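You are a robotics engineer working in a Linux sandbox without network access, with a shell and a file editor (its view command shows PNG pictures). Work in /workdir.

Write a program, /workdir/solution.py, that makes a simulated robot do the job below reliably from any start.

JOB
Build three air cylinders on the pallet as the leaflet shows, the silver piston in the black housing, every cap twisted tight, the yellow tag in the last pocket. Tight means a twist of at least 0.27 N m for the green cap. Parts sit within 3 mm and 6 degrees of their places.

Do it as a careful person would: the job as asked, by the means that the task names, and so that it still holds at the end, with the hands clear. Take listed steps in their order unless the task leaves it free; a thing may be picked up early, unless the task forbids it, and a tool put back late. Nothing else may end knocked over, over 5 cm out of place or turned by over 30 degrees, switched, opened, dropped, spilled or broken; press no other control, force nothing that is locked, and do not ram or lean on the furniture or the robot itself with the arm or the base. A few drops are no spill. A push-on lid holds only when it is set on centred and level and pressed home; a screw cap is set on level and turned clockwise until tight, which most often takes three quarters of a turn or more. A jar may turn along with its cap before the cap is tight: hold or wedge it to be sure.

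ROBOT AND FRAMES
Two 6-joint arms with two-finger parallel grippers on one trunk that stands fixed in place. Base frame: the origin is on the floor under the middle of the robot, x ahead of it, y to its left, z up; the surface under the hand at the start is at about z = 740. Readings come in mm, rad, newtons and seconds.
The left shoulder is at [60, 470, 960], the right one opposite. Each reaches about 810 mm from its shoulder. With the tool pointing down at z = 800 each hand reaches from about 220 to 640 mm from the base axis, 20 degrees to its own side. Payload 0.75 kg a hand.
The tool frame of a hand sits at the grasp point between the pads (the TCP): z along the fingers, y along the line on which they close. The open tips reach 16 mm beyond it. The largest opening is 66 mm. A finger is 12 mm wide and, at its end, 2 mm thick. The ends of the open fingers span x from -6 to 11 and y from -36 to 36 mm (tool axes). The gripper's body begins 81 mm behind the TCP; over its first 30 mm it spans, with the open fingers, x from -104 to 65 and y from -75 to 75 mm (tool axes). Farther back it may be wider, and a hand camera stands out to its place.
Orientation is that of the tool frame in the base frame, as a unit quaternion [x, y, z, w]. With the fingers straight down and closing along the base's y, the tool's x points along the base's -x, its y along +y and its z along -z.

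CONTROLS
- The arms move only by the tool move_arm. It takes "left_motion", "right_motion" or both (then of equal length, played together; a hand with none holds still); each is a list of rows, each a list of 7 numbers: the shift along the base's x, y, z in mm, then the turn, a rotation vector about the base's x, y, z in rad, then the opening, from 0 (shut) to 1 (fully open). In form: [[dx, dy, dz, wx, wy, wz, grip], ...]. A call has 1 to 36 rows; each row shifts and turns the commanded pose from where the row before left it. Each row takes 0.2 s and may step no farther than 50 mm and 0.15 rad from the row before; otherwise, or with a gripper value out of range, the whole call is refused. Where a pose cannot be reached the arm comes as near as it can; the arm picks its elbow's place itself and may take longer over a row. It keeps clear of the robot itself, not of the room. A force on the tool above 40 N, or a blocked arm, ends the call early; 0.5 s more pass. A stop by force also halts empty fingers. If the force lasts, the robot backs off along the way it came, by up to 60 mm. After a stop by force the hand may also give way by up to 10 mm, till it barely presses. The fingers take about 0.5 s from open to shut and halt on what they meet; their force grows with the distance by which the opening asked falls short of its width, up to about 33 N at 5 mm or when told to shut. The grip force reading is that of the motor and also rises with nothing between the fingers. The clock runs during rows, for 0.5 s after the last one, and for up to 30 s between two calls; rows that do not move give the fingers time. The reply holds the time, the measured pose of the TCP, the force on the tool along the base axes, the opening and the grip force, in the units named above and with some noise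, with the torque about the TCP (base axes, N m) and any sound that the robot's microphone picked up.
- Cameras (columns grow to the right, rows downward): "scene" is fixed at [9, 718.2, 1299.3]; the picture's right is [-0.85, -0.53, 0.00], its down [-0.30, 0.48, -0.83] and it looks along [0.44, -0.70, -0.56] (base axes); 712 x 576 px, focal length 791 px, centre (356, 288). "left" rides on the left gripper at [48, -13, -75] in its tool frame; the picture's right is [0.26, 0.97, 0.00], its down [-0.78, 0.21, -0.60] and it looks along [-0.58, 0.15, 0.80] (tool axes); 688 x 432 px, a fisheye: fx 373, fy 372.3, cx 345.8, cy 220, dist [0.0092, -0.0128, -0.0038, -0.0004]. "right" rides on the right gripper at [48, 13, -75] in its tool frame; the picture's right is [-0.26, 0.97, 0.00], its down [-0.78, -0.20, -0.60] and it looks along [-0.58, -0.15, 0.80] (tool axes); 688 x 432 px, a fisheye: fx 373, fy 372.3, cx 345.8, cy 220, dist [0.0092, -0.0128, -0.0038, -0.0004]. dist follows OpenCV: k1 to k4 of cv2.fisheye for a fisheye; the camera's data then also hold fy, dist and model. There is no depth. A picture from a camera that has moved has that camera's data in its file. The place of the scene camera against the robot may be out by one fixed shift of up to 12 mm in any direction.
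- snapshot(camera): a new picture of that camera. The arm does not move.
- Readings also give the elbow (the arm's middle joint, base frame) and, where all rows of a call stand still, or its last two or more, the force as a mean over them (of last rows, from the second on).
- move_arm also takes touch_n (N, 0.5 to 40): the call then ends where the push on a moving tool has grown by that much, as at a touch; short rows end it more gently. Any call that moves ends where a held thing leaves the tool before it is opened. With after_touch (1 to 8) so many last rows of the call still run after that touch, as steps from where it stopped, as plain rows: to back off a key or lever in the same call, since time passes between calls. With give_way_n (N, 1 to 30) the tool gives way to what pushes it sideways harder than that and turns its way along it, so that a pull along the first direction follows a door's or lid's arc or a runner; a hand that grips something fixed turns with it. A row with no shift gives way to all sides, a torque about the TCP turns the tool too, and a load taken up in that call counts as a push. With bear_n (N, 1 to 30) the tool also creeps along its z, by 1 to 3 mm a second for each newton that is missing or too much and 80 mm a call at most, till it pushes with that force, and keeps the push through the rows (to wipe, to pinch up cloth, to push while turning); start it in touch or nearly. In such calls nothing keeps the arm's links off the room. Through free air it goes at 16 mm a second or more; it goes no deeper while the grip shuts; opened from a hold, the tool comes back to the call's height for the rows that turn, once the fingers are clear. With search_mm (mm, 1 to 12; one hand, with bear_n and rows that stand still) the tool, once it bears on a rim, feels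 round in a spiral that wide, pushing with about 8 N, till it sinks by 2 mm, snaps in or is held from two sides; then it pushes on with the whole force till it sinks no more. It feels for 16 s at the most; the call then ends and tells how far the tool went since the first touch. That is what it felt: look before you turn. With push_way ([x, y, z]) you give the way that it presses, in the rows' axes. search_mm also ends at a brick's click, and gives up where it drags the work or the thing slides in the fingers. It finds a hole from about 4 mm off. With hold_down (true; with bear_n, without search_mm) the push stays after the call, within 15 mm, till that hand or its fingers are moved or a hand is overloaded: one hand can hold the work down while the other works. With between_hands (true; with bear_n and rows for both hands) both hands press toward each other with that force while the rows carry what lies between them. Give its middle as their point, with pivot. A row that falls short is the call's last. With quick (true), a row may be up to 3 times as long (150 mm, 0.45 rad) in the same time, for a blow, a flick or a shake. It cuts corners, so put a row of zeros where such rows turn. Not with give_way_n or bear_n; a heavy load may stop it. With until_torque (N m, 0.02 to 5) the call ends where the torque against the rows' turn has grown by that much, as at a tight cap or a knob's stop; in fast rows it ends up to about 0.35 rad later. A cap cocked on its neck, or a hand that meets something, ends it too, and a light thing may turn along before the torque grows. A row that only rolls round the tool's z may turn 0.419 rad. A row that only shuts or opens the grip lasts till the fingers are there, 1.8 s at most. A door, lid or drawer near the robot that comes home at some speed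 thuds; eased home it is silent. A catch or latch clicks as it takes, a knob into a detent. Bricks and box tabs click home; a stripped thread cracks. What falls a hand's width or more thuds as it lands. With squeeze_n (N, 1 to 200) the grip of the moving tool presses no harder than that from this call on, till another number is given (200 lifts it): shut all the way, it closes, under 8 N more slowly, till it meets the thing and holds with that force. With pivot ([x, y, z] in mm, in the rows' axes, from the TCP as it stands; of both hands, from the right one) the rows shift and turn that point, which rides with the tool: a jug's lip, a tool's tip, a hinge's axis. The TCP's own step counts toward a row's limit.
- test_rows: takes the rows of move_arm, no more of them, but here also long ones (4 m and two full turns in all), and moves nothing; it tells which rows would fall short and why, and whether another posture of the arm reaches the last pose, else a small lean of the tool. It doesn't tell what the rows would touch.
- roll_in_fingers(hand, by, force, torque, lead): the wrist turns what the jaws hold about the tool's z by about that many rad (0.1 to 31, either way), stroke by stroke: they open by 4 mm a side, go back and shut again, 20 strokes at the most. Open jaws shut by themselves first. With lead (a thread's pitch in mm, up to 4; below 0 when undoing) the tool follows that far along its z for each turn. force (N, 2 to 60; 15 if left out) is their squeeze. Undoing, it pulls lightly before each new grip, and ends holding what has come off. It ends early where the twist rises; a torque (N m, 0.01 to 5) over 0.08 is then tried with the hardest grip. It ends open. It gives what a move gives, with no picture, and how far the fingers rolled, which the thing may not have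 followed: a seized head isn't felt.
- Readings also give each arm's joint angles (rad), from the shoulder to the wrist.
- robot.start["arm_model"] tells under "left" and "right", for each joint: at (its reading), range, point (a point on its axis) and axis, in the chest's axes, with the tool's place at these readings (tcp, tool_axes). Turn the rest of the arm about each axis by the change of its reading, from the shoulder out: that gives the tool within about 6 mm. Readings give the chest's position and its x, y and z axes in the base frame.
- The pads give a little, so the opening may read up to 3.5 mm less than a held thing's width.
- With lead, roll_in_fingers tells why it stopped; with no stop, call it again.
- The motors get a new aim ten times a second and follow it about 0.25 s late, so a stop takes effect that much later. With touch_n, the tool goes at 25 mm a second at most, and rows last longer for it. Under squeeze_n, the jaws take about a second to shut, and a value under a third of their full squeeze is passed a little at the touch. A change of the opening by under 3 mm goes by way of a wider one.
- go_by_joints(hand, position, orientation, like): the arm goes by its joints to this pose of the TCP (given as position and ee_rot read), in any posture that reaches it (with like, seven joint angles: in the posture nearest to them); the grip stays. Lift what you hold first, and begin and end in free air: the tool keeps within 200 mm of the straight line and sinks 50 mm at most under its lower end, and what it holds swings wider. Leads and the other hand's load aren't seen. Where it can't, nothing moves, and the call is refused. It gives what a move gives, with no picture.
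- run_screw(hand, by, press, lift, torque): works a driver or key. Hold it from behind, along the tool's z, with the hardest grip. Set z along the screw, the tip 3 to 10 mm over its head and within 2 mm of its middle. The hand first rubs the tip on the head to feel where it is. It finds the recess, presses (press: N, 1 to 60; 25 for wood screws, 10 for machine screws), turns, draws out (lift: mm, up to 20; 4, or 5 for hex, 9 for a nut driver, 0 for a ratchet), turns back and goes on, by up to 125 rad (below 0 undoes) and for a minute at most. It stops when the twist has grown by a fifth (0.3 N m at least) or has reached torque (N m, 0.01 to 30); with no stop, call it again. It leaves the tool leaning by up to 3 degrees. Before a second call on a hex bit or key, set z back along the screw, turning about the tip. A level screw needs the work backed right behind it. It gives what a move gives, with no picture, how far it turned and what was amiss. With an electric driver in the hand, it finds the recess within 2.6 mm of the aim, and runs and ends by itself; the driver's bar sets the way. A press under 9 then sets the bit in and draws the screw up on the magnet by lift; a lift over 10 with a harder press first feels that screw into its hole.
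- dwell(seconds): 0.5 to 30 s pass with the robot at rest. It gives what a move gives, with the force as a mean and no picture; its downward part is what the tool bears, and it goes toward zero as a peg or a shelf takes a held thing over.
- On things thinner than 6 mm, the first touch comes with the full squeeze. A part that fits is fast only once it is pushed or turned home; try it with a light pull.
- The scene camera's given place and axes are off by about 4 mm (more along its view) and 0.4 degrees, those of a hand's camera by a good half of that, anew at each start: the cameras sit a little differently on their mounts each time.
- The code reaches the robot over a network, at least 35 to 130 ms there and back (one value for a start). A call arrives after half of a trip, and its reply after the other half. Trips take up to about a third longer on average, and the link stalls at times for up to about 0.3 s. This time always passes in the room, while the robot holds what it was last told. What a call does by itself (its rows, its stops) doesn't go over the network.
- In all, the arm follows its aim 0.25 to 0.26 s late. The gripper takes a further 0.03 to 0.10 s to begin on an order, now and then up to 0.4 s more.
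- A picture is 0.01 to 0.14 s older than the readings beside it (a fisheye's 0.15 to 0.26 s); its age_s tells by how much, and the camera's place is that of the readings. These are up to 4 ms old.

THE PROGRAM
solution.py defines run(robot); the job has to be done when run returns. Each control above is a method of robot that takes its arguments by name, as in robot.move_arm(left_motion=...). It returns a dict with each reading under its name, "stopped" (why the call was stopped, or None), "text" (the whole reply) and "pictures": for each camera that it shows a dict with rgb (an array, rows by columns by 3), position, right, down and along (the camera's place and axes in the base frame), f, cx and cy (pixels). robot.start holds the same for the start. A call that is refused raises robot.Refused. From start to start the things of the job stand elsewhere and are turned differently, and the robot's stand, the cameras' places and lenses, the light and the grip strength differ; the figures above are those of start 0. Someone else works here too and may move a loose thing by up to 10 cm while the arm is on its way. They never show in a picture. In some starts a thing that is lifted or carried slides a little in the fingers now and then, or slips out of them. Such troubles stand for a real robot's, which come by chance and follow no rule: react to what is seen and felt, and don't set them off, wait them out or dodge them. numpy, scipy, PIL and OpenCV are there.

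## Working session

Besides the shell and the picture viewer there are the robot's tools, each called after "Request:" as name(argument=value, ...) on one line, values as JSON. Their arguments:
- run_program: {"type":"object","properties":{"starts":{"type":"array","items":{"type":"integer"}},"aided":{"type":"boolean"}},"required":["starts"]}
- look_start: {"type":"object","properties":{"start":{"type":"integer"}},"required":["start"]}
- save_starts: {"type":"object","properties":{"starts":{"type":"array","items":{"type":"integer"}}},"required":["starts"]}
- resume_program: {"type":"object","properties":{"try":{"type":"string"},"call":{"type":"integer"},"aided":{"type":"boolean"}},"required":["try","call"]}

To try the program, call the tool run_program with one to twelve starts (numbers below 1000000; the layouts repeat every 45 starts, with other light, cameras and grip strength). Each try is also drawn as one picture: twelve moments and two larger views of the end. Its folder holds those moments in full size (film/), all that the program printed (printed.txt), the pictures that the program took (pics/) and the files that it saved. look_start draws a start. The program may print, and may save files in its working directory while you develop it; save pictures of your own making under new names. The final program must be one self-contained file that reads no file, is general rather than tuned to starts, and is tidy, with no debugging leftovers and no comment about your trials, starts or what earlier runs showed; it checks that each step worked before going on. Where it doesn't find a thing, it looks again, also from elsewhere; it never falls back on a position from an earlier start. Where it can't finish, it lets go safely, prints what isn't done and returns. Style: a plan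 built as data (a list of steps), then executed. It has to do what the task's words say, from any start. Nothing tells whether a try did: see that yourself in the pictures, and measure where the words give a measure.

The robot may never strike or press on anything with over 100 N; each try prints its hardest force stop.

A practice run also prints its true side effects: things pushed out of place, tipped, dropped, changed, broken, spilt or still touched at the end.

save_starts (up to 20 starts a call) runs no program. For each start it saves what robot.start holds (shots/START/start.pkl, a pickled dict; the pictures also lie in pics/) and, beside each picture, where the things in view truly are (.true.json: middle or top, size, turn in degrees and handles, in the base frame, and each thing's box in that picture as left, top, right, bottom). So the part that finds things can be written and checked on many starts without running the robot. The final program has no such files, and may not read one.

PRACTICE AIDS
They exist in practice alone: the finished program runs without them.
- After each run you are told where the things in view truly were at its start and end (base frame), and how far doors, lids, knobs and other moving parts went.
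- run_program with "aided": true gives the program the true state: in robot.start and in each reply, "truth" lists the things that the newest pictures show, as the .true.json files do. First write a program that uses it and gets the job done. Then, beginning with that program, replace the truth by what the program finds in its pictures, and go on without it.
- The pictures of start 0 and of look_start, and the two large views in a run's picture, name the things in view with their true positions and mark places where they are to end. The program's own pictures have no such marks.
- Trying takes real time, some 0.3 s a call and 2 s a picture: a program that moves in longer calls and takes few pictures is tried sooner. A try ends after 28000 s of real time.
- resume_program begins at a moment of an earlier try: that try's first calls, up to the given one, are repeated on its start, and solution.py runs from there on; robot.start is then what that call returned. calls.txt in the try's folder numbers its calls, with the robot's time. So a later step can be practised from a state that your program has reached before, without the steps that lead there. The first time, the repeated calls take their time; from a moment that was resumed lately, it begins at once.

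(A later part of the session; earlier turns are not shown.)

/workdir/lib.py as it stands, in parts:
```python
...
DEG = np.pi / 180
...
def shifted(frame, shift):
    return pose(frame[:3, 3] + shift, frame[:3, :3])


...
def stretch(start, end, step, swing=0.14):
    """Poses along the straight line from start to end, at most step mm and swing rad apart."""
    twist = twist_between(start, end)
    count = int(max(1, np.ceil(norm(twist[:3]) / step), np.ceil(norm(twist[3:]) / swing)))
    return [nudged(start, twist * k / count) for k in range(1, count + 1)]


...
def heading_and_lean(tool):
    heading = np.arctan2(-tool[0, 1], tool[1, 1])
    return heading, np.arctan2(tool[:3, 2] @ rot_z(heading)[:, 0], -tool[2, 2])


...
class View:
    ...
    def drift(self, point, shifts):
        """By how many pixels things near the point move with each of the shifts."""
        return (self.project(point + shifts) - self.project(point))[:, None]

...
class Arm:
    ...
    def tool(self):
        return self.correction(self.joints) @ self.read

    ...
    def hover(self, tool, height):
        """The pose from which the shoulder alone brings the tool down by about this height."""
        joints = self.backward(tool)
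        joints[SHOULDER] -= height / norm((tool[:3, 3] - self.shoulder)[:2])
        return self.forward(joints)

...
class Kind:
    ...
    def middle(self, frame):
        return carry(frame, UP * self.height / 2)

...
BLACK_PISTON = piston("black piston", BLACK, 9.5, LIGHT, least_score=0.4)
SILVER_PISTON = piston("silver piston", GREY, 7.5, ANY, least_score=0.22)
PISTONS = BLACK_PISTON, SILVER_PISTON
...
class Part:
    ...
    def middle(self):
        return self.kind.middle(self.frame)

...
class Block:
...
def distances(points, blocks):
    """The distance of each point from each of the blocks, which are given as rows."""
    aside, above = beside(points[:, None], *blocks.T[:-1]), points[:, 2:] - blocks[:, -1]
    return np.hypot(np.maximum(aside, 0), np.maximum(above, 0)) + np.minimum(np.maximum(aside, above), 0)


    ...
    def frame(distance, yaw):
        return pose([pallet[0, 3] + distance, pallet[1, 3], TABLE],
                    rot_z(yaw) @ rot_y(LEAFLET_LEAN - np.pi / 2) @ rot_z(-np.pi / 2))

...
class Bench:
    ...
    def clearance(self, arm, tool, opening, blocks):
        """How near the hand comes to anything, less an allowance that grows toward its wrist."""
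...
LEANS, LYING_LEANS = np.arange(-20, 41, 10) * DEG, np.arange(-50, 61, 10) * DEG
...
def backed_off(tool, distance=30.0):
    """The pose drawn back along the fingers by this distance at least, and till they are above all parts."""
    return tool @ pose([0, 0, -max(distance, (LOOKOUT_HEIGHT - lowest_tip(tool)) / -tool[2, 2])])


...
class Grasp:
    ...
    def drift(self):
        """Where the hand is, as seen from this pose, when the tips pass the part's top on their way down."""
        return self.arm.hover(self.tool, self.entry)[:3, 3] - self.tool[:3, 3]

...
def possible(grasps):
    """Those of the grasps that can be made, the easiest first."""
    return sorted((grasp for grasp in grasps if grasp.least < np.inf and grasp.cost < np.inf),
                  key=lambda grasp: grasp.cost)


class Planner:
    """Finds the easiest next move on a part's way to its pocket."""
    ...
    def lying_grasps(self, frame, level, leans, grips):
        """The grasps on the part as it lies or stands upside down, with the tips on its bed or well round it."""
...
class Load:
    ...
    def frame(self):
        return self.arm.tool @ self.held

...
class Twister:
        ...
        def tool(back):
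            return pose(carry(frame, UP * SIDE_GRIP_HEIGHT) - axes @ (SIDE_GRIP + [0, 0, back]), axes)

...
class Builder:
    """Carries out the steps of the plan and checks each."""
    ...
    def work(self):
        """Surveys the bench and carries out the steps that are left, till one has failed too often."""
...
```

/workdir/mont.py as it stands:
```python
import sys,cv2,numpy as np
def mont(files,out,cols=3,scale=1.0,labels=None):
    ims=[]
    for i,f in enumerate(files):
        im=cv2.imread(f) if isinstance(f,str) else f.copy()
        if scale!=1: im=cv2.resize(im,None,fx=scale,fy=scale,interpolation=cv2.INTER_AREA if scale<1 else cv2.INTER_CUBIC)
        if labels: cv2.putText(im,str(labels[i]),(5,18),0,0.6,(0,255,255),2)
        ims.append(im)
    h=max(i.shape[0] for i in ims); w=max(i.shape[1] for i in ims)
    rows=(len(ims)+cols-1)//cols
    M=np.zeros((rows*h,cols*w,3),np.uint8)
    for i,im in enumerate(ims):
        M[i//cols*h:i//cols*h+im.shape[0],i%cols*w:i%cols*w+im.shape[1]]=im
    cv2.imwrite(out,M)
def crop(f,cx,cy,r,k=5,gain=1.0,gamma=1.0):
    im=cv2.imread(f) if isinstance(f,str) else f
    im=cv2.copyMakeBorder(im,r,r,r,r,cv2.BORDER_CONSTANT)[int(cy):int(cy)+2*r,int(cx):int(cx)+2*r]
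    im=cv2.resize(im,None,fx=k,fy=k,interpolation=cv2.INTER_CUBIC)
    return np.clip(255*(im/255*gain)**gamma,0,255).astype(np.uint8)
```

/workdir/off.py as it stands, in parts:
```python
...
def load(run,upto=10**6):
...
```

```bash
cd /workdir; for s in 49 94 139 50 95 64 109 88 133 178 223 1033; do echo "## $s"; grep "^  silver piston" runs/055_start$s/log.txt | head -1; sed -n '/===== fit the silver piston/,$p' runs/055_start$s/log.txt | grep -v "pocket None\|lined\|sunk\|check\|RESULT\|^loose\|  pocket" | awk '/plan silver.*None/{exit} {print}' | sed 's/silver piston//g; s/  */ /g' | cut -c1-110; done
```

```text
## 49
  silver piston [473.87 -53.27 743.  ] tilt 118 0.39 
===== fit the (back right pocket) call 103 sim 173 real 382
103 plan 26.7 right [-90. -20. -60. -20.] [294. 93. 740.]
 sight 0.33 [473.06 -54.9 745.74] [-0.81 -1.62 2.74] 102 [473, -59, 746] y173.0 t102
 refine 77 106 [ 0.58 0.58 -0. 1.86 -0.01 -4.11] [472.9 -54.22 745.41]
106 plan 13.1 right [ 85.85 50. -60. -40. ] [294. 93. 740.]
 sight 0.35 [475.08 -47.07 743. ] [ 2.18 7.15 -2.41] 118 [473, -59, 746] y173.0 t102
 refine 18 34 [-0.46 1.54 0.03 0.08 0.02 0.59] [474.53 -45.49 743.04]
108 plan 29.4 right [75.62 10. 90. 10. ] [294. 93. 740.]
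 sight 0.45 [472.9 -56.05 745.74] [ -1.62 -10.56 2.7 ] 102 [473, -59, 746] y173.0 t102
 refine 64 106 [ 0.51 0.61 0. -0.17 0.11 -4.26] [472.64 -55.43 745.78]
110 plan 20.9 right [ 85.69 50. -60. -40. ] [294. 93. 740.]
 sight 0.37 [472.64 -45.87 743. ] [ 0. 9.55 -2.78] 118 [473, -59, 746] y173.0 t102
 refine 21 34 [-0.09 0.57 0.01 -0.22 0. 0. ] [472.55 -45.32 742.97]
 refine 13 30 [ 0.6 1. 0.13 0.42 -0.03 -0.33] [473.21 -44.28 743.17]
117 pick error [-1.05 0.94 -0.06] opening 32.1
118 shut 14.2 [ 5.18 -0.04 10.16]
 held 6 13 [ 0.03 -0.77 -0.01 0.16 -0.01 0.13] [ 5.21 -0.81 10.15]
123 set down [-0.03 0.28 -5.03] tilt 120 [-3.9 -6.7 6. ]
128 plan 16.0 left [-89.94 40. -60. -40. ] [240. 111. 740.]
 sight 0.52 [275.19 143.47 743. ] [ -0.81 -10.36 -2.74] 118 [278, 144, 746] y176.0 t102
 refine 29 34 [-0.32 -0.15 0.02 -0.16 0.13 -1.61] [274.6 143.31 743.05]
131 plan 24.9 left [-91.69 0. -60. 0. ] [294. 93. 740.]
 sight 0.43 [276.22 149.19 743. ] [ 1.62 5.89 -0.05] 118 [278, 144, 746] y176.0 t102
 refine 52 90 [-0.69 0.09 0.01 1.59 -0.09 1.53] [275.78 149.43 742.75]
 refine 43 82 [ 0.13 -0.73 0.02 0.79 0.15 -1.78] [275.62 148.77 742.64]
141 pick error [ 0.62 0.63 -0.27] opening 31.6
142 shut 14.1 [4.16 0.41 8.8 ]
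 held 22 42 [-1.71 0.7 0.01 -0.13 -0.44 -3.5 ] [2.45 1.12 8.81]
147 set down [ 0.16 0.54 -2.63] tilt 120 [ 1.1 -0.8 2.7]
152 plan 15.1 right [120.97 40. -60. -40. ] [294. 93. 740.]
 sight 0.50 [293.66 91.67 745.74] [ 0.81 -3.25 0. ] 102 [296, 91, 746] y-157.0 t102
 refine 101 120 [-0.31 -0.68 -0.03 -2.11 -0.96 6.26] [294.46 91.27 746.13]
 refine 77 116 [ 0.06 0.03 -0.09 -1.14 -0.42 -0.58] [294.43 91.23 746.27]
160 pick error [ 0.13 0.92 -0.61] opening 23.9
161 shut 6.1 [-7.73 -0.12 20.05]
 held 18 21 [-0.11 0.02 -0.09 -0.02 -0.21 -0.12] [-7.85 -0.11 19.96]
166 set down [-0.17 0.75 1.81] tilt 19 [ -6.7 -11.3 8.7]
## 94
  silver piston [473.87 -54.83 745.74] tilt 102 0.37 
===== fit the (back right pocket) call 103 sim 181 real 390
103 plan 12.9 right [ 90. 50. -60. -40.] [294. 93. 740.]
 sight 0.35 [473.87 -46.09 743. ] [ 0. 8.74 -2.74] 118 [473, -59, 746] y173.0 t102
 refine 18 34 [0.62 0.84 0.02 0.21 0.04 0.45] [474.42 -45.23 743.05]
106 plan 27.4 right [90.47 10. 90. 10. ] [294. 93. 740.]
 sight 0.42 [474.42 -56.61 745.74] [ 0. -11.38 2.69] 102 [473, -59, 746] y173.0 t102
 refine 65 106 [-0.04 0.01 0.01 -0.95 0.16 -4.02] [473.65 -56.61 745.92]
108 plan 14.8 right [ 85.93 50. -60. -40. ] [294. 93. 740.]
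 sight 0.35 [475.28 -44.62 743. ] [ 1.62 11.99 -2.92] 118 [473, -59, 746] y173.0 t102
 refine 19 34 [-0.39 0.55 0.01 -0.12 -0.01 -0.11] [474.9 -44.08 742.99]
110 plan 35.0 right [89.88 30. 90. 30. ] [276. 156. 740.]
 sight 0.44 [474.09 -56.26 745.74] [ -0.81 -12.19 2.75] 102 [473, -59, 746] y173.0 t102
 refine 95 126 [ 0.19 -0.32 0.04 0.56 0.04 -2.05] [473.91 -56.55 745.68]
 refine 72 120 [ 0.05 0.08 0.04 -1.24 0.09 -0.86] [473.8 -56.52 745.95]
120 pick error [ 0.17 0.88 -0.72] opening 23.9
121 shut 6.5 [-7.99 -0.26 20.13]
 held 15 18 [-0.59 -0.14 -0.48 -0. 0.18 -0.34] [-8.57 -0.4 19.65]
126 set down [1.36 1.38 1.53] tilt 21 [ -7.1 -10.8 8.2]
## 139
  silver piston [474.88 -53.78 743.  ] tilt 118 0.30 
===== fit the (back right pocket) call 99 sim 163 real 311
99 plan 26.7 right [-90. -20. -60. -20.] [294. 93. 740.]
 sight 0.33 [473.25 -55.4 745.74] [-1.62 -1.62 2.74] 102 [473, -59, 746] y173.0 t102
 refine 69 106 [ 0.61 0.44 0. 2.07 -0.03 -3.48] [473.24 -54.85 745.37]
102 plan 13.1 right [ 86.5 50. -60. -40. ] [294. 93. 740.]
 sight 0.39 [472.43 -46.73 745.74] [-0.81 8.13 0.37] 102 [473, -59, 746] y173.0 t102
 refine 18 34 [-0.39 0.46 0.01 0.16 -0.05 -1.75] [472.36 -46.27 745.78]
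104 plan 29.2 right [88.23 10. 90. 10. ] [294. 93. 740.]
 sight 0.48 [473.17 -56.83 745.74] [ 0.81 -10.56 -0.04] 102 [473, -59, 746] y173.0 t102
 refine 64 108 [ 0.9 0.61 0. -0.03 0.13 -5.19] [473.13 -56.18 745.75]
106 plan 20.9 right [ 84.75 50. -60. -40. ] [294. 93. 740.]
 sight 0.43 [473.68 -45.79 743. ] [ 0.55 10.4 -2.75] 118 [473, -59, 746] y173.0 t102
 refine 16 34 [ 0.3 0.05 0.01 -0.04 0.03 0.18] [473.95 -45.73 743. ]
 refine 17 34 [-0.8 0.56 0.03 -0.32 0.06 -0.34] [473.2 -45.21 742.98]
114 pick error [ 0.09 0.27 -0.53] opening 29.8
115 shut 14.0 [ 4.12 0.08 10.15]
 held 6 13 [-0.06 0.01 0.02 2.56 0.14 2.03] [ 4.06 0.09 10.17]
120 set down [-0.28 0.18 -3.72] tilt 119 [-3.3 -7.2 6.2]
125 plan 15.4 left [-93.84 40. -60. -40. ] [240. 111. 740.]
 sight 0.50 [276.67 146.02 743. ] [ 0.81 -7.93 -2.74] 118 [278, 144, 746] y176.0 t102
 refine 27 34 [-0.05 -1.77 0.04 -0.33 0.01 -0.11] [276.6 144.22 743.09]
128 plan 25.0 left [-90.12 0. -60. 0. ] [294. 93. 740.]
 sight 0.42 [278.23 145.03 745.74] [1.62 0.81 2.65] 102 [278, 144, 746] y176.0 t102
 refine 71 102 [ 0.08 0.09 0. -0.14 0.02 -0.81] [278.17 145.11 745.77]
130 plan 17.3 left [-90.82 -30. -90. 50. ] [294. 93. 740.]
 sight 0.44 [278.98 145.93 745.74] [ 0.81 0.81 -0.03] 102 [278, 144, 746] y176.0 t102
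 refine 73 108 [ 0.15 -0.14 0. -0.82 0.07 -1.81] [278.8 145.76 745.89]
 refine 63 104 [ 0.18 -0.26 -0.01 2.08 -0.07 0.6 ] [279.08 145.58 745.51]
136 pick error [ 0.03 -2.12 1.96] opening 23.3
137 shut 6.3 [17.31 -0.15 20.3 ]
 held 56 88 [ 2.53 0.31 -3.14 -0.01 -0.62 0.01] [19.84 0.16 17.16]
142 set down [ 2.46 -1.33 1.53] tilt 22 [-4.5 6.2 11.6]
## 50
  silver piston [ 421.86 -211.35  745.74] tilt 102 0.36 
===== fit the (back right pocket) call 127 sim 221 real 474
127 plan 13.5 right [-90. -40. 120. 50.] [285. 39. 740.]
 sight 0.47 [ 423.49 -209.72 745.74] [1.62 1.62 0. ] 102 [413, -216, 746] y174.0 t102
 refine 82 106 [-0.57 0.45 0.01 -0.17 -0.09 3.3 ] [ 423.51 -209.26 745.78]
 refine 57 83 [ 0.5 -0.43 -0.01 -0.27 -0.02 0.29] [ 424.07 -209.7 745.82]
137 pick error [-0.74 1.72 0.75] opening 29.4
138 shut 6.7 [13.69 0.16 20.69]
 held 60 86 [ 0.41 -0.26 -0.53 0.57 0.62 -1.05] [14.1 -0.1 20.15]
143 set down [0.21 2.37 1.36] tilt 12 [-6.1 -9. 8.7]
## 95
  silver piston [ 422.42 -212.33  745.74] tilt 102 0.43 
===== fit the (back right pocket) call 102 sim 182 real 418
102 plan 13.6 right [-90. -40. 120. 50.] [285. 39. 740.]
 sight 0.43 [ 423.23 -209.89 745.74] [0.81 2.44 0. ] 102 [412, -216, 746] y174.0 t102
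 refine 73 106 [-0.81 -0.28 0.01 -0.86 -0.12 3.23] [ 423.01 -210.18 745.9 ]
 refine 63 88 [ 0.9 -0.47 -0.02 0.91 0.05 0.14] [ 423.93 -210.62 745.72]
112 pick error [1.6 1.92 1.76] opening 28.6
113 shut 6.6 [12.91 0. 21.58]
 held 57 86 [ 1.06 -0.46 -1.35 0.41 0.94 -0.71] [13.97 -0.46 20.23]
118 set down [0.73 1.05 1.31] tilt 12 [-5.2 -6.9 9.1]
## 64
  silver piston [369.64  33.23 745.74] tilt 102 0.40 
===== fit the (back right pocket) call 133 sim 225 real 482
133 plan 37.8 right [ -0. 40. -30. 0.] [294. 57. 740.]
 sight 0.27 [364.77 33.23 745.74] [-4.88 0. 0. ] 102 [370, 27, 746] y21.0 t102
 refine 73 108 [ 0.27 -0.66 0.01 1.57 0.01 -8.44] [366.53 32.91 746.03]
136 plan 27.7 left [-173.54 -10. 0. 0. ] [312. 192. 740.]
 sight 0.33 [368.97 32.91 745.74] [ 2.44 0. -0.29] 102 [370, 27, 746] y21.0 t102
 refine 68 106 [ 1.09 0.42 -0.01 0.71 0.12 3.51] [369.42 33.34 745.86]
139 plan 35.6 right [ 3.55 40. -30. 0. ] [294. 57. 740.]
 sight 0.31 [367.8 31.72 745.74] [-1.62 -1.62 -0.12] 102 [370, 27, 746] y21.0 t102
 refine 57 104 [ 1.03 0.72 0.01 -0.39 0.06 3.74] [368.15 32.4 745.68]
 refine 72 106 [-0.58 0.6 -0.03 1.97 0.32 3.29] [366.96 33.01 746.01]
148 pick error [ 0.48 0.34 -0.12] opening 39.9
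149 shut 20.0 [ 2.07 -10.28 12.46]
 held 7 20 [ 0.3 -0.48 0. -0.04 0.01 0.3 ] [ 2.36 -10.75 12.46]
154 set down [0.78 0.82 0.06] tilt 96 [-2.6 -4.4 8.3]
159 plan 13.7 left [-110.13 40. -90. -40. ] [312. 192. 740.]
 sight 0.50 [299.91 58.43 745.74] [5.69 0.81 0. ] 102 [301, 54, 746] y-30.0 t102
 refine 75 122 [-0.55 0.23 0.01 0.94 -0.62 -1.38] [299.6 58.57 745.96]
 refine 63 107 [-0.01 0.22 0.06 1.47 -0.91 -0.19] [299.65 58.82 746.33]
167 pick error [ 0.29 -1.72 0.41] opening 27.6
168 shut 6.3 [-6.92 -0.13 20.83]
 SLID 12 13 [-4.11 0.48 4.38 0.04 0.22 0.42] [-11.03 0.35 25.21]
173 set down [-0.14 -1.18 -2.39] tilt 19 [-2.8 3.1 4.5]
## 109
  silver piston [369.    33.18 745.74] tilt 102 0.41 
===== fit the (back right pocket) call 143 sim 242 real 486
143 plan 36.2 right [ -0. 40. -30. 0.] [294. 57. 740.]
 sight 0.27 [366.56 31.55 745.74] [-2.44 -1.62 0. ] 102 [370, 27, 746] y21.0 t102
 refine 64 108 [0.18 0.72 0. 0.46 0.14 4.47] [365.94 32.26 745.83]
 refine 70 106 [-0.6 0.66 -0.04 0.9 0.06 -0.31] [365.39 32.95 745.95]
153 pick error [-0.16 1.4 -0.75] opening 38.3
154 shut 19.8 [ 1.64 -10.31 11.9 ]
 held 9 28 [-0.09 0.28 0. 0.1 -0.03 4.04] [ 1.55 -10.03 11.91]
159 set down [1.89 2.27 0.67] tilt 97 [0. 1.1 6.6]
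164 plan 13.5 left [-116.48 40. -90. -40. ] [312. 192. 740.]
 sight 0.46 [297.45 57.4 745.74] [3.25 0. 0. ] 102 [302, 55, 746] y-31.0 t102
 refine 74 123 [ 0.03 0.18 -0. 1.41 -0.94 -2.04] [297.83 57.43 746.04]
 refine 50 103 [ 0.2 0.6 0.03 0.47 -0.3 -0.09] [298.05 58.04 746.18]
171 pick error [ 1.26 -0.43 1.33] opening 27.9
172 shut 6.5 [-6.58 -0.05 21.39]
 held 17 20 [-0.72 0.13 -0.58 -0. 0.36 0.16] [-7.3 0.09 20.81]
177 set down [-1.8 0.58 -0.13] tilt 19 [-5.1 7.6 8.3]
## 88
  silver piston [464.19 -86.34 745.74] tilt 102 0.43 
===== fit the (back right pocket) call 112 sim 212 real 449
112 plan 103.7 right [ 90. 10. -30. 10.] [267. -42. 740.]
 sight 0.39 [462.56 -85.52 745.74] [-1.62 0.81 0. ] 102 [463, -86, 746] y134.0 t102
 refine 65 87 [ 0.16 -0.58 0. -1.36 -0. -0.72] [462.85 -86.16 745.5 ]
 refine 52 81 [ 0.01 -0.25 -0.01 0.17 -0.01 -0.19] [462.9 -86.4 745.52]
120 pick error [ 0.12 -0.5 0.05] opening 31.4
121 shut 14.2 [ 4.39 -0.12 9.83]
 held 24 54 [-0.97 -1.46 0.12 0.24 0.22 1.32] [ 3.43 -1.57 9.94]
126 set down [-2.44 2.62 -0.8 ] tilt 104 [-2.8 -2.7 9.6]
131 plan 13.5 right [149.3 40. -60. -40. ] [267. -42. 740.]
 sight 0.54 [265.26 -36.24 745.74] [-1.62 5.69 0. ] 102 [264, -38, 746] y15.0 t102
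 refine 75 123 [ 0.27 -0.61 0.03 0.18 0.2 2.6 ] [265.75 -36.44 745.72]
 refine 64 100 [-0.09 -0.31 -0.02 -1.5 -2.68 -1.29] [265.65 -37.01 746.26]
138 pick error [ 0.98 0.53 -0.49] opening 28.2
139 shut 6.9 [-8.43 -0.23 21.8 ]
 held 12 12 [-1.98 -0.03 -1.64 -0. -0.16 -0.06] [-10.42 -0.25 20.16]
144 set down [2.05 2.33 1.4 ] tilt 18 [-5.5 -9.3 13.5]
## 133
  silver piston [463.46 -86.24 745.74] tilt 102 0.45 
===== fit the (back right pocket) call 99 sim 188 real 399
99 plan 45.3 right [ 90. 10. -30. 10.] [267. -42. 740.]
 sight 0.46 [463.46 -87.05 745.74] [ 0. -0.81 0. ] 102 [463, -86, 746] y134.0 t102
 refine 66 94 [-0.5 0.08 -0. 0.25 0.01 0.46] [462.88 -86.96 745.78]
102 plan 69.8 right [90.46 40. 90. 40. ] [312. 129. 740.]
 sight 0.33 [465.87 -90.38 743. ] [ 2.99 -3.41 -2.78] 118 [463, -86, 746] y134.0 t102
 refine 14 16 [-0.14 -0.16 -0. -0.05 0. -0.13] [465.75 -90.55 742.99]
104 no plan 
 sight 0.48 [463.31 -87.3 745.74] [-2.44 3.25 2.76] 102 [463, -86, 746] y134.0 t102
 refine 78 101 [ 0.11 0.19 0. -0.76 -0.01 -0.89] [463.59 -87.14 745.61]
106 plan 65.9 right [ 89.1 10. -30. 10. ] [267. -42. 740.]
 sight 0.49 [463.59 -86.33 745.74] [0. 0.81 0.13] 102 [463, -86, 746] y134.0 t102
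 refine 73 94 [-0.16 -0.29 -0.02 -0.76 -0. -0.04] [463.43 -86.65 745.59]
 refine 66 92 [-0.23 0.07 -0.01 1.1 0.01 0.32] [463.14 -86.53 745.78]
115 pick error [1.2 0.42 0.49] opening 31.5
116 shut 14.1 [ 5.43 -0.1 10.29]
 held 25 38 [-2.37 -0.5 0.38 0.19 1.64 1.08] [ 3.07 -0.6 10.66]
121 set down [-0.65 1.54 -0.75] tilt 104 [-3.9 -8.4 5.6]
126 plan 13.5 right [149.47 40. -60. -40. ] [267. -42. 740.]
 sight 0.55 [265.25 -36.24 745.74] [-1.62 5.69 0. ] 102 [264, -38, 746] y14.0 t102
 refine 79 122 [ 0.17 -0.77 0.02 0.08 0.04 1.91] [265.59 -36.71 745.75]
 refine 59 93 [ 0.11 -0.12 0.01 -1.61 -2.72 -1.93] [265.63 -37.19 746.33]
133 pick error [0.73 0.36 0.4 ] opening 28.0
134 shut 6.3 [-8.13 -0.38 22.28]
 held 16 18 [-0.2 -0.18 -0.16 -0.03 -0.04 -0.21] [-8.33 -0.57 22.12]
139 set down [1.86 2.01 1.91] tilt 19 [-4.5 -8.2 11.7]
## 178
  silver piston [464.76 -85.54 745.74] tilt 102 0.36 
===== fit the (back right pocket) call 96 sim 183 real 397
96 plan 63.2 right [ 90. 10. -30. 10.] [267. -42. 740.]
 sight 0.43 [463.13 -86.35 745.74] [-1.62 -0.81 0. ] 102 [463, -86, 746] y134.0 t102
 refine 73 93 [ 0.41 0.28 -0.02 -0.63 0.02 1.32] [463.31 -86.1 745.61]
99 plan 76.1 right [-88.67 10. 120. 10. ] [267. -42. 740.]
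 sight 0.28 [463.31 -86.1 745.74] [0. 0. 0.13] 102 [463, -86, 746] y134.0 t102
 refine 61 88 [-0.23 -0.35 -0. 2.17 0.02 0.37] [463.01 -86.37 746.13]
 refine 24 80 [ 0.92 -0.87 0.02 -0.11 -0.02 -0.82] [464.07 -87.24 746.14]
103 SETBACK the is no longer under the hand
===== fit the (back right pocket) call 103 sim 206 real 438
103 plan 79.0 right [89.55 40. 90. 40. ] [312. 129. 740.]
 sight 0.32 [462.71 -89.03 743. ] [-1.36 -1.79 -3.14] 118 [463, -86, 746] y134.0 t102
 refine 17 21 [-0.21 0.32 0.01 -0.99 -0.43 -2.15] [462.87 -88.72 742.83]
106 no plan 
 sight 0.42 [464.5 -85.47 745.74] [1.62 3.25 2.91] 102 [463, -86, 746] y134.0 t102
 refine 75 101 [-0.19 -0.27 -0. -0.57 -0.02 -1.32] [464.54 -85.76 745.64]
108 plan 73.1 right [ 88.67 10. -30. 10. ] [267. -42. 740.]
 sight 0.47 [463.73 -84.95 745.74] [-0.81 0.81 0.1 ] 102 [463, -86, 746] y134.0 t102
 refine 76 94 [ 0.32 -0.13 -0.01 -0.65 -0.01 -0.71] [464.18 -85.11 745.62]
 refine 65 87 [-0.32 -0.7 -0.02 0.36 -0.01 -0.23] [463.9 -85.79 745.67]
115 pick error [ 0.09 -0.75 0.3 ] opening 31.3
116 shut 14.0 [ 4.65 -0.05 10.2 ]
 held 28 38 [-1.05 -0.35 0.16 -0.22 0.97 -1.38] [ 3.6 -0.4 10.36]
121 set down [-0.53 2.59 -1.01] tilt 104 [-1.2 -4.6 7.9]
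126 plan 13.5 right [151.66 40. -60. -40. ] [267. -42. 740.]
 sight 0.47 [265.23 -37.05 745.74] [-1.62 4.88 0. ] 102 [265, -40, 746] y17.0 t102
 refine 81 120 [-0.21 -0.92 0. -0.27 -0.78 4.3 ] [265.42 -37.3 745.89]
 refine 60 94 [-0.02 -0.35 0.02 -0.78 -1.53 -0.93] [265.37 -37.83 746.22]
135 pick error [ 0.21 -0.09 0.34] opening 27.9
136 shut 6.3 [-7.89 -0.35 21.67]
 held 16 19 [-0.58 -0.3 -0.46 -0.04 0.35 -0.38] [-8.47 -0.65 21.2 ]
141 set down [1.13 0.9 0.4 ] tilt 19 [-4.8 -5.4 7.7]
## 223
  silver piston [463.52 -86.26 745.74] tilt 102 0.43 
===== fit the (back right pocket) call 107 sim 194 real 413
107 plan 103.7 right [ 90. 10. -30. 10.] [267. -42. 740.]
 sight 0.34 [461.9 -87.88 745.74] [-1.62 -1.62 0. ] 102 [463, -86, 746] y134.0 t102
 refine 62 84 [ 0.34 0.17 0. -1.14 0. 0.27] [462.19 -87.75 745.54]
110 plan 91.9 right [90.27 30. 30. 30. ] [312. 129. 740.]
 sight 0.26 [461.38 -86.94 745.74] [-0.81 0.81 0.2 ] 102 [463, -86, 746] y134.0 t102
 refine 35 63 [ 0.11 -0.71 -0. -0.2 -0.03 -1.39] [461.74 -87.66 745.7 ]
 refine 19 24 [ 0.55 0.67 0.04 0.59 -0.03 -0.42] [462.37 -86.96 745.85]
123 pick error [11.33 7.66 27.37] opening 25.1
124 shut 0.0 [28.48 -0.3 12.71]
 [453.45 -89.89 745.74] tilt 102 0.19
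150 SETBACK no could be taken where one had been seen
===== fit the (back right pocket) call 150 sim 262 real 519
150 plan 117.5 right [-105. -20. -60. -20.] [321. -60. 740.]
 sight 0.42 [451.82 -89.08 745.74] [-1.62 0.81 0. ] 102 [452, -89, 746] y171.0 t102
 refine 77 104 [ 0.79 -0.51 -0. -1.39 0.38 2.55] [452.16 -89.54 745.48]
 refine 66 104 [ 0.42 -0.11 -0.01 -0.94 0.22 0.74] [452.44 -89.66 745.29]
158 pick error [-0.45 -0.78 0.11] opening 22.9
159 shut 13.0 [-6.78 0.16 6.64]
 [452.46 -90.57 745.74] tilt 102 0.14
185 SETBACK no could be taken where one had been seen
===== fit the (back right pocket) call 185 sim 327 real 611
185 plan 92.4 right [ 75. 20. 120. 20.] [321. -60. 740.]
 sight 0.32 [452.46 -89.76 745.74] [0. 0.81 0. ] 102 [452, -89, 746] y169.0 t102
 refine 51 72 [-0.06 -0.65 -0. -0.96 0.26 0.85] [452.24 -90.41 745.56]
 refine 55 74 [ 0.17 0.21 0.02 -0.09 0.04 0.77] [452.28 -90.17 745.57]
194 pick error [-0.15 0.47 -0.2 ] opening 21.9
195 shut 6.5 [15.21 -0.2 5.85]
 held 22 30 [ 3.67 -0.12 -1.34 -0.22 -0.45 -0.55] [18.88 -0.32 4.51]
200 set down [-1.34 1.75 -0.12] tilt 103 [-5.8 -6.6 6.8]
205 plan 13.8 right [121.72 -30. 120. 50. ] [249. 21. 740.]
 sight 0.41 [319.42 -58.45 745.74] [-1.62 1.62 0. ] 102 [319, -58, 746] y-140.0 t102
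 refine 73 108 [ 0.23 -0.39 0. -0.4 -0.22 0.36] [319.6 -58.88 745.66]
 refine 72 99 [-0.07 0.19 -0. -0.73 -0.44 -0.45] [319.62 -58.68 745.51]
211 pick error [ 0.87 -0.25 0.18] opening 26.2
212 shut 6.4 [16.92 0.13 18.55]
 held 72 85 [ 0.34 -0.4 -0.38 -0.12 0.79 -0.3 ] [17.26 -0.27 18.17]
217 set down [ 0.64 0.47 -0.03] tilt 24 [-5.6 -6.4 7.8]
## 1033
  silver piston [463.51 -86.24 745.74] tilt 102 0.39 
===== fit the (back right pocket) call 106 sim 198 real 454
106 plan 44.7 right [ 90. 10. -30. 10.] [267. -42. 740.]
 sight 0.48 [462.69 -87.05 745.74] [-0.81 -0.81 0. ] 102 [463, -86, 746] y134.0 t102
 refine 69 96 [-0.02 -0.42 0. -0.64 0.01 0.31] [462.62 -87.49 745.63]
109 plan 65.5 right [-89.69 10. 120. 10. ] [267. -42. 740.]
 sight 0.27 [462.62 -87.49 745.74] [0. 0. 0.11] 102 [463, -86, 746] y134.0 t102
 refine 67 90 [ 0.03 -0.05 -0.01 1.59 0.02 0.33] [462.59 -87.49 746.02]
 refine 38 83 [ 0.26 -0.8 0.02 0.8 0.08 2.27] [462.43 -88.27 746.19]
116 pick error [ 0.34 -0.34 0.19] opening 31.8
117 shut 13.8 [ 2. 0.37 12.11]
 held 23 45 [-0.7 -1.15 0.16 0.19 -0.6 1.12] [ 1.3 -0.77 12.27]
123 set down [ 0.93 0.48 -1.95] tilt 100 [-3.6 -7.6 4.8]
128 plan 13.1 right [-59.07 -40. 120. 50. ] [249. 21. 740.]
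 sight 0.53 [268.75 -43.02 745.74] [ 1.62 -0.81 0. ] 102 [268, -42, 746] y-18.0 t102
 refine 71 108 [-0.15 0.39 -0.01 0.22 0.15 -1.05] [268.43 -42.71 745.69]
 refine 62 88 [-0.18 0.21 -0. -0.68 -0.37 -0.1 ] [268.25 -42.54 745.82]
140 pick error [0.96 0.78 0.63] opening 28.0
141 shut 6.5 [15.13 0.15 21.8 ]
 held 54 88 [ 4.52 0.82 -5.17 0.05 -1.63 -0.04] [19.65 0.97 16.63]
146 set down [0.99 1.43 2.52] tilt 9 [-3.9 -6.8 9.7]
```

```bash
cd /workdir; cat > t55.py <<'E'
import sys,pickle,os
from lib import *
import lib
run=sys.argv[1]; os.makedirs('/tmp/w'+run,exist_ok=True); os.chdir('/tmp/w'+run)
dev.R=R=dev.Rec(None,(run,100000),save=False)
b=Builder(R); b.left=b.left[:3]+b.left[4:5]
out=[]
old=Planner.move_lying
def ml(self):
    for a in self.bench.arms: a.robot=None
    out.append((R.n,pickle.dumps((self.bench,self.part,self.pocket,self.inertia))))
    for a in self.bench.arms: a.robot=R
    pickle.dump(out,open(f'/workdir/v/{run}.pkl','wb'))
    return old(self)
Planner.move_lying=ml
import copyreg
KINDS={k.name:k for k in vars(lib).values() if isinstance(k,Kind)}
lib.KINDS=KINDS
from t55k import kind
copyreg.pickle(Kind,lambda k:(kind,(k.name,)))
try: b.work()
except dev.End: pass
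print(run,[n for n,_ in out])
E
cat > t55k.py <<'E'
import lib
def kind(name): return next(k for k in vars(lib).values() if isinstance(k,lib.Kind) and k.name==name)
E
export OMP_NUM_THREADS=1 PYTHONPATH=/workdir; time (for s in 223 88 133 64; do echo 055_start$s; done | xargs -P2 -n1 python t55.py); sed -n 1,60p src/c_arm.py
```

```text
# ---------------------------------------------------------------------------- the arms

UPPER_ARM, FOREARM, HAND, ELBOW_OFFSET = 305.85, 300.0, 199.8, 0.196
JOINT_LOW = np.array([-3.0, -1.75, 0.42, -2.9, 0.2, -2.95])
JOINT_HIGH = np.array([3.0, 1.21, 3.0, 2.9, 2.15, 2.95])
EASY_LOW, EASY_HIGH = np.array([-2.0, -1.2, 1.0, -2.0, 0.7, -2.2]), np.array([2.0, 1.0, 2.8, 2.0, 1.9, 2.2])
EASY_SCALE = np.array([0.4, 0.2, 0.15, 0.4, 0.15, 0.4])
SHOULDER, ELBOW, WRIST = 1, 2, [3, 4]
# How far each joint trails its command and sags under it, in all postures and for each mm of reach.
PLAY, PLAY_PER_MM = np.array([1.0, 1.7, 6.3, 3.7, 4.5, 2.0]) / 1000, np.array([0, 2.5e-5, 0, 0, 0, 0])
SAG, SAG_PER_MM = np.array([0, 0, 0.010, 0, 0, 0]), np.array([0, 4e-5, 0, 0, 0, 0])
# A dying shake that frees the elbow's and the wrist's joints and leaves them near their command.
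SHAKE = np.outer([-30, 20, -14, 9, -5, 0], [0, 0, -0.75, 0.65, 1, 0]) / 1000
MAX_OPENING = 66.0
TIP = np.array([3.6, 0.0, 16.5])

# One finger, from its pad outward: the corners of its body and the lines of its silhouette.
FINGER_BODY = np.array([[8.6, 0, 16.6], [8.6, 2.3, 16.6], [-1.4, -0.3, 16.6], [-1.4, 2.3, 16.6],
                        [17, 0, -25], [16, 18, -20], [-16, 0, -25], [-16, 18, -20]])
FINGER_ROOT = np.array([[15, 0, -24], [16, 18, -22], [-16, 0, -22], [-16, 18, -22], [22, 3, -38], [23, 30, -36],
                        [-24, 0, -58], [-24, 30, -58], [25, 0, -58], [25, 30, -58]])
FINGER_LINES = [([5.22, -0.24, 16.55], [-1.18, -0.26, 16.55], [0, -1, 1], LIGHT, 8),
                ([-1.18, -0.26, 16.55], [-15.9, 3.78, -24.45], [-0.3, -1, 0], LIGHT, 20),
                ([8.44, 2.22, 16.55], [15.83, 17.14, -19.45], [1, 0.5, 1], LIGHT, 20)]


def on_both_fingers(points, opening):
    return [(np.asarray(points) + [0, opening / 2, 0]) * [1, side, 1] for side in (1, -1)]


def finger_outline(opening):
    outline = np.concatenate([line(*edge) for edge in FINGER_LINES])
    outline[:, 0, 1] += opening / 2
    mirrored = outline.copy()
    mirrored[:, :3, 1] *= -1
    return np.concatenate([outline, mirrored])


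class Arm:
    """One arm: its kinematics, its readings and moves that allow for the friction in its joints."""

    def __init__(self, robot, name):
        self.robot, self.name = robot, name
        self.side = 1 if name == "left" else -1
        self.shoulder = np.add(robot.start["chest position"], robot.start["arm_model"][name]["point"][1])
        self.errors = np.zeros(12)
        self.take_reading(robot.start)
        self.home = shifted(self.read, [0, 40 * self.side, 0])
        self.mount = inverse(self.read) @ View(robot.start["pictures"][name]).camera
        self.command = self.aim(self.backward(self.read))
        self.grip = min(1.0, self.opening / MAX_OPENING)

    def take_reading(self, reply):
        self.read = pose(reply[self.name + "_position"], Rotation.from_quat(reply[self.name + "_ee_rot"]).as_matrix())
        self.joints = np.delete(reply[self.name + "_joint angles"], 2)
        self.opening = reply[self.name + "_grip_width"]
        self.force = np.array(reply[self.name + "_force"])  #DBG
        self.moment = np.array(reply[self.name + "_moment"])Traceback (most recent call last):
Traceback (most recent call last):
  File "/workdir/t55.py", line 2, in <module>
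    from lib import *
  File "/workdir/t55.py", line 2, in <module>
    from lib import *
  File "/workdir/lib.py", line 1, in <module>
    import sys; sys.path.insert(0,'/workdir'); import dev
                                               ^^^^^^^^^^
  File "/workdir/dev.py", line 2, in <module>
    import pickle, glob, os, sys, time, numpy as np, cv2
  File "/workdir/lib.py", line 1, in <module>
    import sys; sys.path.insert(0,'/workdir'); import dev
                                               ^^^^^^^^^^
  File "/workdir/dev.py", line 2, in <module>
    import pickle, glob, os, sys, time, numpy as np, cv2
ModuleNotFoundError: No module named 'cv2'
ModuleNotFoundError: No module named 'cv2'
Traceback (most recent call last):
  File "/workdir/t55.py", line 2, in <module>
    from lib import *
  File "/workdir/lib.py", line 1, in <module>
    import sys; sys.path.insert(0,'/workdir'); import dev
                                               ^^^^^^^^^^
  File "/workdir/dev.py", line 2, in <module>
    import pickle, glob, os, sys, time, numpy as np, cv2
ModuleNotFoundError: No module named 'cv2'
Traceback (most recent call last):
  File "/workdir/t55.py", line 2, in <module>
    from lib import *
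  File "/workdir/lib.py", line 1, in <module>
    import sys; sys.path.insert(0,'/workdir'); import dev
                                               ^^^^^^^^^^
  File "/workdir/dev.py", line 2, in <module>
    import pickle, glob, os, sys, time, numpy as np, cv2
ModuleNotFoundError: No module named 'cv2'

real	0m0.400s
user	0m0.568s
sys	0m0.085s
```

```bash
cd /workdir; ls -la runs/055_start223 runs/055_start88 | head -30; export OMP_NUM_THREADS=1; time (for s in 223 88 133 64; do echo 055_start$s; done | xargs -P2 -n1 python t55.py 2>&1 | tail -20)
```

```text
runs/055_start223:
total 35916
drwxr-xr-x   4 agent agent     4096 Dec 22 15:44 .
drwxr-xr-x 261 agent agent    12288 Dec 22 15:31 ..
-rw-r--r--   1 agent agent     4963 Jan  1  1970 calls.txt
drwxr-xr-x   2 agent agent     4096 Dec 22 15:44 film
-rw-r--r--   1 agent agent  1424266 Jan  1  1970 film.png
-rw-r--r--   1 agent agent  9682743 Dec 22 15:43 kept.pkl
-rw-r--r--   1 agent agent     7355 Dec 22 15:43 log.txt
drwxr-xr-x   2 agent agent     4096 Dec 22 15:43 pics
-rw-r--r--   1 agent agent      198 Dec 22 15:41 printed.txt
-rw-r--r--   1 agent agent 25492062 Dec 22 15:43 rec.pkl
-rw-r--r--   1 agent agent   125243 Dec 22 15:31 solution.py

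runs/055_start88:
total 25364
drwxr-xr-x   4 agent agent     4096 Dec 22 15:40 .
drwxr-xr-x 261 agent agent    12288 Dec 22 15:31 ..
-rw-r--r--   1 agent agent     3495 Jan  1  1970 calls.txt
drwxr-xr-x   2 agent agent     4096 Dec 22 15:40 film
-rw-r--r--   1 agent agent  1305414 Jan  1  1970 film.png
-rw-r--r--   1 agent agent  8917834 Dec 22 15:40 kept.pkl
-rw-r--r--   1 agent agent     6119 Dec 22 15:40 log.txt
drwxr-xr-x   2 agent agent     4096 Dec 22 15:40 pics
-rw-r--r--   1 agent agent        0 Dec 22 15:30 printed.txt
-rw-r--r--   1 agent agent 15580794 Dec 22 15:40 rec.pkl
-rw-r--r--   1 agent agent   125243 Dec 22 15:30 solution.py
055_start88 [112, 115, 131, 133]
fit the silver piston (back right pocket): no silver piston could be taken where one had been seen
fit the silver piston (back right pocket): no silver piston could be taken where one had been seen
055_start223 [107, 110, 112, 150, 153, 185, 188, 205, 207]
055_start133 [99, 102, 104, 106, 108, 126, 128]
fit the silver housing (front right pocket): the silver housing is no longer under the hand
fit the silver housing (front right pocket): no silver housing could be taken where one had been seen
055_start64 [133, 136, 139, 142, 159, 162]
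real	1m57.247s
user	3m27.735s
sys	0m1.677s
```

```bash
cd /workdir; cat > t56.py <<'E'
import sys,pickle,os
from lib import *
os.chdir('/tmp')
def rooms(g):
    out=[]
    tools = [g.tool, shifted(g.tool, g.drift)]
    if g.tool[0, 2] > 0.1: tools += stretch(g.tool, backed_off(g.tool), 40)
    for i,row in enumerate(g.blocks):
        r=[g.bench.clearance(g.arm,t,g.opening,row[None]) for t in tools]
        if min(r)<2: out.append('b%d:%s'%(i,np.round(r,1)))
    back=min(g.bench.clearance(g.arm,t,o,g.blocks) for t,o in [(g.arm.hover(g.tool,g.entry+8),g.opening),(backed_off(g.tool),66)])
    return ' '.join(out)+' hover %.1f'%back
for run in sys.argv[1:]:
  run,*ks=run.split(':')
  S=pickle.load(open(f'/workdir/v/055_start{run}.pkl','rb'))
  for k in ks:
    n,s=S[int(k)]; bench,part,pocket,inertia=pickle.loads(s)
    p=Planner(bench,part,pocket)
    print('##',run,n,part.middle,part.frame[:3,2])
    if k==ks[0]:
        for i,row in enumerate(p.blocks):
            if distances(part.middle[None],row[None])[0,0]<45: print('  b%d'%i,row)
    G=[]
    for grip in part.kind.lying_grips+((4.5,15,0),):
        G+=[(g.cost,grip,g) for g in possible(p.lying_grasps(part.frame,part.level,LYING_LEANS,[grip]))]
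    for c,grip,g in sorted(G,key=lambda r:r[0])[:8]:
        print('  %.0f least %.0f'%(c,g.least),np.round(grip,1),g.arm.name,(np.array(heading_and_lean(g.tool))/DEG).round(),'open %.0f'%g.opening,'drift',g.drift.round(1),rooms(g))
E
python t56.py 223:0:1:3 133:0:1 64:0; python -c "
from mont import *
import glob
fs=sorted(glob.glob('runs/055_start223/pics/1[0-2]*_right.png'))[:6]
mont(fs,'v/a.png',3,0.8,[f[-13:-4] for f in fs])"
```

```text
## 223 107 [463.52 -86.26 745.74] [ 0.    0.98 -0.21]
  b1 [427.7    7.82  79.    51.5   -1.55   7.   775.  ]
  b2 [427.7    7.82  67.    64.    -1.55   0.   759.  ]
  b4 [ 360.2  -128.51   27.01  148.58    1.55    0.    754.  ]
  b77 [ 360.2  -128.51    0.    133.58    1.55    4.    761.  ]
  b79 [464.25 -50.68   0.     0.     0.    19.9  796.  ]
  24 least 0 [ 4.5 15.   0. ] right [90. 10.] open 32 drift [ 3.9  3.4 14.8] b1:[0.1 0.5] b4:[ 0.8 10. ] hover 0.6
  32 least 0 [ 4.5 15.   0. ] right [-90.   0.] open 32 drift [ 3.9  3.6 14.9] b1:[0.6 0.7] b4:[-0.1  9.3] hover 1.1
  55 least 1 [ 4.5 15.   0. ] right [90. 20.] open 32 drift [ 4.1  3.2 14.8] b4:[-0.8 10.1] hover 2.5
  71 least 0 [ 4.5 15.   0. ] right [-90. -10.] open 32 drift [ 4.   3.4 14.8] b4:[-1.3  9.5] hover 2.5
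  79 least 0 [ 1.5 15.   0. ] right [90. 10.] open 32 drift [ 4.   3.4 14.8] b4:[-1.5  7.6] hover 3.4
  81 least 0 [ 1.5 15.   0. ] right [-90.   0.] open 32 drift [ 3.9  3.6 14.9] b4:[-1.6  6.8] hover 3.7
  82 least 2 [ 1.5 15.   0. ] right [-90.  10.] open 31 drift [ 3.7  3.7 14.9] b1:[-1.6  1.2] b4:[-0.8  6.5] b79:[0.8 2.8] hover 2.2
  96 least 2 [13.5  7.2  0. ] right [90. 40.] open 25 drift [ 4.4  2.7 14.6] b1:[ 0.7 -2. ] b4:[-0.2 12.5] hover -3.6
## 223 110 [462.19 -87.75 745.54] [-0.    0.97 -0.23]
  39 least 0 [ 4.5 15.   0. ] right [90. 10.] open 32 drift [ 4.   3.4 14.8] b1:[1.7 2.1] b4:[-0.4  8.6] hover 2.1
  56 least 0 [ 4.5 15.   0. ] right [-90.   0.] open 32 drift [ 3.9  3.6 14.8] b1:[2.  2.2] b4:[-0.9  8. ] hover 2.4
  63 least 1 [13.5  7.2  0. ] right [90. 30.] open 25 drift [ 4.2  3.  14.7] b1:[ 1.8 -1. ] b4:[ 1.2 13.7] hover -2.8
  68 least 1 [13.5  7.2  0. ] right [-90. -30.] open 25 drift [ 4.4  3.  14.7] b1:[ 1.8 -1.1] b4:[-1.2 11.4] hover -2.8
  77 least 0 [ 1.5 15.   0. ] right [90.  0.] open 32 drift [ 3.8  3.6 14.8] b1:[-1.5  1.2] b4:[-1.4  5.3] hover 2.6
  79 least 1 [ 4.5 15.   0. ] right [90. 20.] open 32 drift [ 4.1  3.2 14.8] b4:[-1.5  8.6] hover 4.0
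  80 least 1 [13.5  7.2  0. ] right [-90. -20.] open 25 drift [ 4.2  3.2 14.8] b1:[ 1.5 -1.5] b4:[ 1.6 13.5] hover -3.4
  87 least 1 [ 1.5 15.   0. ] right [-90.  10.] open 31 drift [ 3.7  3.7 14.8] b1:[-0.8  2.3] b4:[-1.7  5.2] b79:[0.8 4.8] hover 3.7
## 223 150 [453.45 -89.89 745.74] [ 0.25  0.94 -0.21]
  91 least 7 [13.5  7.2  0. ] right [75. 30.] open 23 drift [ 4.2  3.2 14.8] b1:[ 2.2 -0.2 16.  37.8 98.2] b4:[-1.6 10.  10.3 74.3 98.2] hover -1.6
  92 least 1 [13.5  7.2  0. ] right [-105.  -20.] open 22 drift [ 4.1  3.4 14.8] b1:[ 1.9 -0.5] b4:[-1.9  9.7] hover -2.0
  121 least 5 [13.5  7.2  0. ] right [75. 20.] open 22 drift [ 4.   3.4 14.8] b1:[-2.6 -2.6] b4:[ 0.1 11. ] hover -2.5
  130 least 1 [13.5  7.2  0. ] right [-105.  -10.] open 22 drift [ 4.   3.5 14.9] b1:[-3.  -2.8] b4:[-0.5 10.6] hover -3.2
  142 least 4 [13.5  7.2  0. ] right [-105.  -30.] open 23 drift [ 4.3  3.3 14.8] b1:[ 3.2  0.2 16.3 37.8 94.6] b4:[-3.2  8.3 10.3 70.7 94.6] b77:[ 1.  15.1 13.5 70.7 94.6] hover -1.5
  167 least 9 [13.5  7.2  0. ] right [75. 40.] open 23 drift [ 4.3  3.  14.7] b1:[ 3.7  1.  22.7 50.7 93.5] b4:[-3.8  8.4 10.3 69.6 93.5] b77:[ 1.2 15.1 10.5 69.6 93.5] hover -0.7
## 133 99 [463.46 -86.24 745.74] [ 0.    0.98 -0.21]
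  b1 [427.9    8.76  79.    51.5   -1.54   7.   775.  ]
  b2 [427.9    8.76  67.    64.    -1.54   0.   759.  ]
  b4 [ 360.8  -128.12   25.06  147.98    1.55    0.    754.  ]
  b80 [ 360.8  -128.12    0.    132.98    1.55    4.    761.  ]
  b82 [464.54 -49.68   0.     0.     0.    19.9  796.  ]
  8 least 0 [ 4.5 15.   0. ] right [-90.   0.] open 32 drift [ 3.9  3.6 14.9] b1:[1.4 1.6] b4:[ 1.7 11. ] hover 1.9
  9 least 0 [ 4.5 15.   0. ] right [90. 10.] open 32 drift [ 3.9  3.4 14.8] b1:[1.  1.5] hover 1.5
  10 least 0 [ 4.5 15.   0. ] right [-90. -10.] open 32 drift [ 4.   3.4 14.8] b4:[ 0.6 11. ] hover 3.5
  13 least 1 [ 4.5 15.   0. ] right [90. 20.] open 32 drift [ 4.1  3.2 14.8] b4:[ 0.4 11.6] hover 3.4
  21 least 0 [ 1.5 15.   0. ] right [90. 10.] open 32 drift [ 4.   3.4 14.8] b4:[0.2 9.2] hover 4.3
  56 least 0 [ 1.5 15.   0. ] right [-90.   0.] open 32 drift [ 3.9  3.6 14.9] b4:[-0.9  8.4] hover 4.6
  61 least 1 [ 4.5 15.   0. ] right [-90. -20.] open 32 drift [ 4.2  3.2 14.8] b4:[-1.  10.3] hover 3.9
  63 least 2 [13.5  7.2  0. ] right [90. 40.] open 25 drift [ 4.4  2.7 14.6] b1:[ 1.6 -1. ] b4:[ 0.2 13.5] hover -2.6
## 133 102 [462.88 -86.96 745.78] [-0.01  0.98 -0.21]
  7 least 0 [ 4.5 15.   0. ] right [90. 10.] open 32 drift [ 4.   3.4 14.9] b1:[1.9 2.4] b4:[ 1.8 10.9] hover 2.4
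  10 least 0 [ 4.5 15.   0. ] right [-90.   0.] open 32 drift [ 3.9  3.6 14.9] b4:[ 0.8 10.2] hover 2.6
  24 least 1 [ 4.5 15.   0. ] right [90. 20.] open 32 drift [ 4.1  3.2 14.8] b4:[ 0.1 10.9] hover 4.3
  37 least 2 [13.5  7.2  0. ] right [90. 40.] open 25 drift [ 4.4  2.7 14.6] b1:[ 2.4 -0.2] b4:[-0.2 13. ] hover -1.8
  39 least 0 [ 4.5 15.   0. ] right [-90. -10.] open 32 drift [ 4.   3.4 14.9] b4:[-0.4 10.3] hover 4.4
  44 least 1 [ 1.5 15.   0. ] right [-90.  10.] open 31 drift [ 3.7  3.7 14.9] b1:[-0.5  2.6] b4:[0.2 7.5] b82:[1.1 4.9] hover 4.0
  48 least 0 [ 1.5 15.   0. ] right [90. 10.] open 32 drift [ 4.   3.4 14.9] b4:[-0.6  8.4] hover 5.2
  56 least 0 [ 1.5 15.   0. ] right [-90.   0.] open 32 drift [ 3.9  3.6 14.9] b4:[-0.9  7.7] hover 5.4
## 64 133 [369.64  33.23 745.74] [ 0.    0.98 -0.21]
  b1 [436.42 109.81  79.    51.5   -1.5    7.   775.  ]
  b2 [436.42 109.81  67.    64.    -1.5    0.   759.  ]
  b4 [381.83 -30.66 149.17  25.67   0.03   0.   754.  ]
  b55 [405.42  48.19   0.     0.     0.    19.9  796.  ]
  12 least 2 [10.5 21.5  1.6] right [-0. 40.] open 40 drift [ 1.6  4.6 14.5] b2:[ 0.7  1.4 23.8 69.6 93.5] hover 3.2
  12 least 2 [10.5 21.5  1.6] left [-0. 40.] open 41 drift [ 2.  -5.  14.5] b2:[ 0.7  1.6 23.8 69.6 93.5] hover 3.5
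  16 least 1 [10.5 21.5  1.6] right [-0. 30.] open 39 drift [ 1.8  4.5 14.7] b2:[ 0.4  1.1 17.5 74.3 98.2] hover 2.4
  17 least 1 [10.5 21.5  1.6] left [-0. 30.] open 40 drift [ 2.3 -4.9 14.7] b2:[ 0.3  1.2 17.5 74.3 98.2] hover 2.7
  26 least 1 [10.5 21.5  1.6] right [180. -30.] open 40 drift [ 1.8  4.6 14.7] b0:[ 7.5  9.6  0.1  1.  94.6] b2:[ 0.3  1.1 17.5 70.7 94.6] hover 2.5
  26 least 1 [10.5 21.5  1.6] left [180. -30.] open 41 drift [ 2.3 -5.  14.7] b0:[ 7.5 10.   0.1  1.  94.6] b2:[ 0.3  1.2 17.4 70.7 94.6] hover 2.7
  38 least 1 [10.5 21.5  1.6] left [180. -20.] open 40 drift [ 2.6 -4.8 14.8] b2:[ 0.3 -0.3 63.8 99.6] hover 2.2
  38 least 1 [10.5 21.5  1.6] right [180. -20.] open 39 drift [ 2.1  4.5 14.8] b2:[ 0.3 -0.3 63.8 99.6] hover 2.0
```

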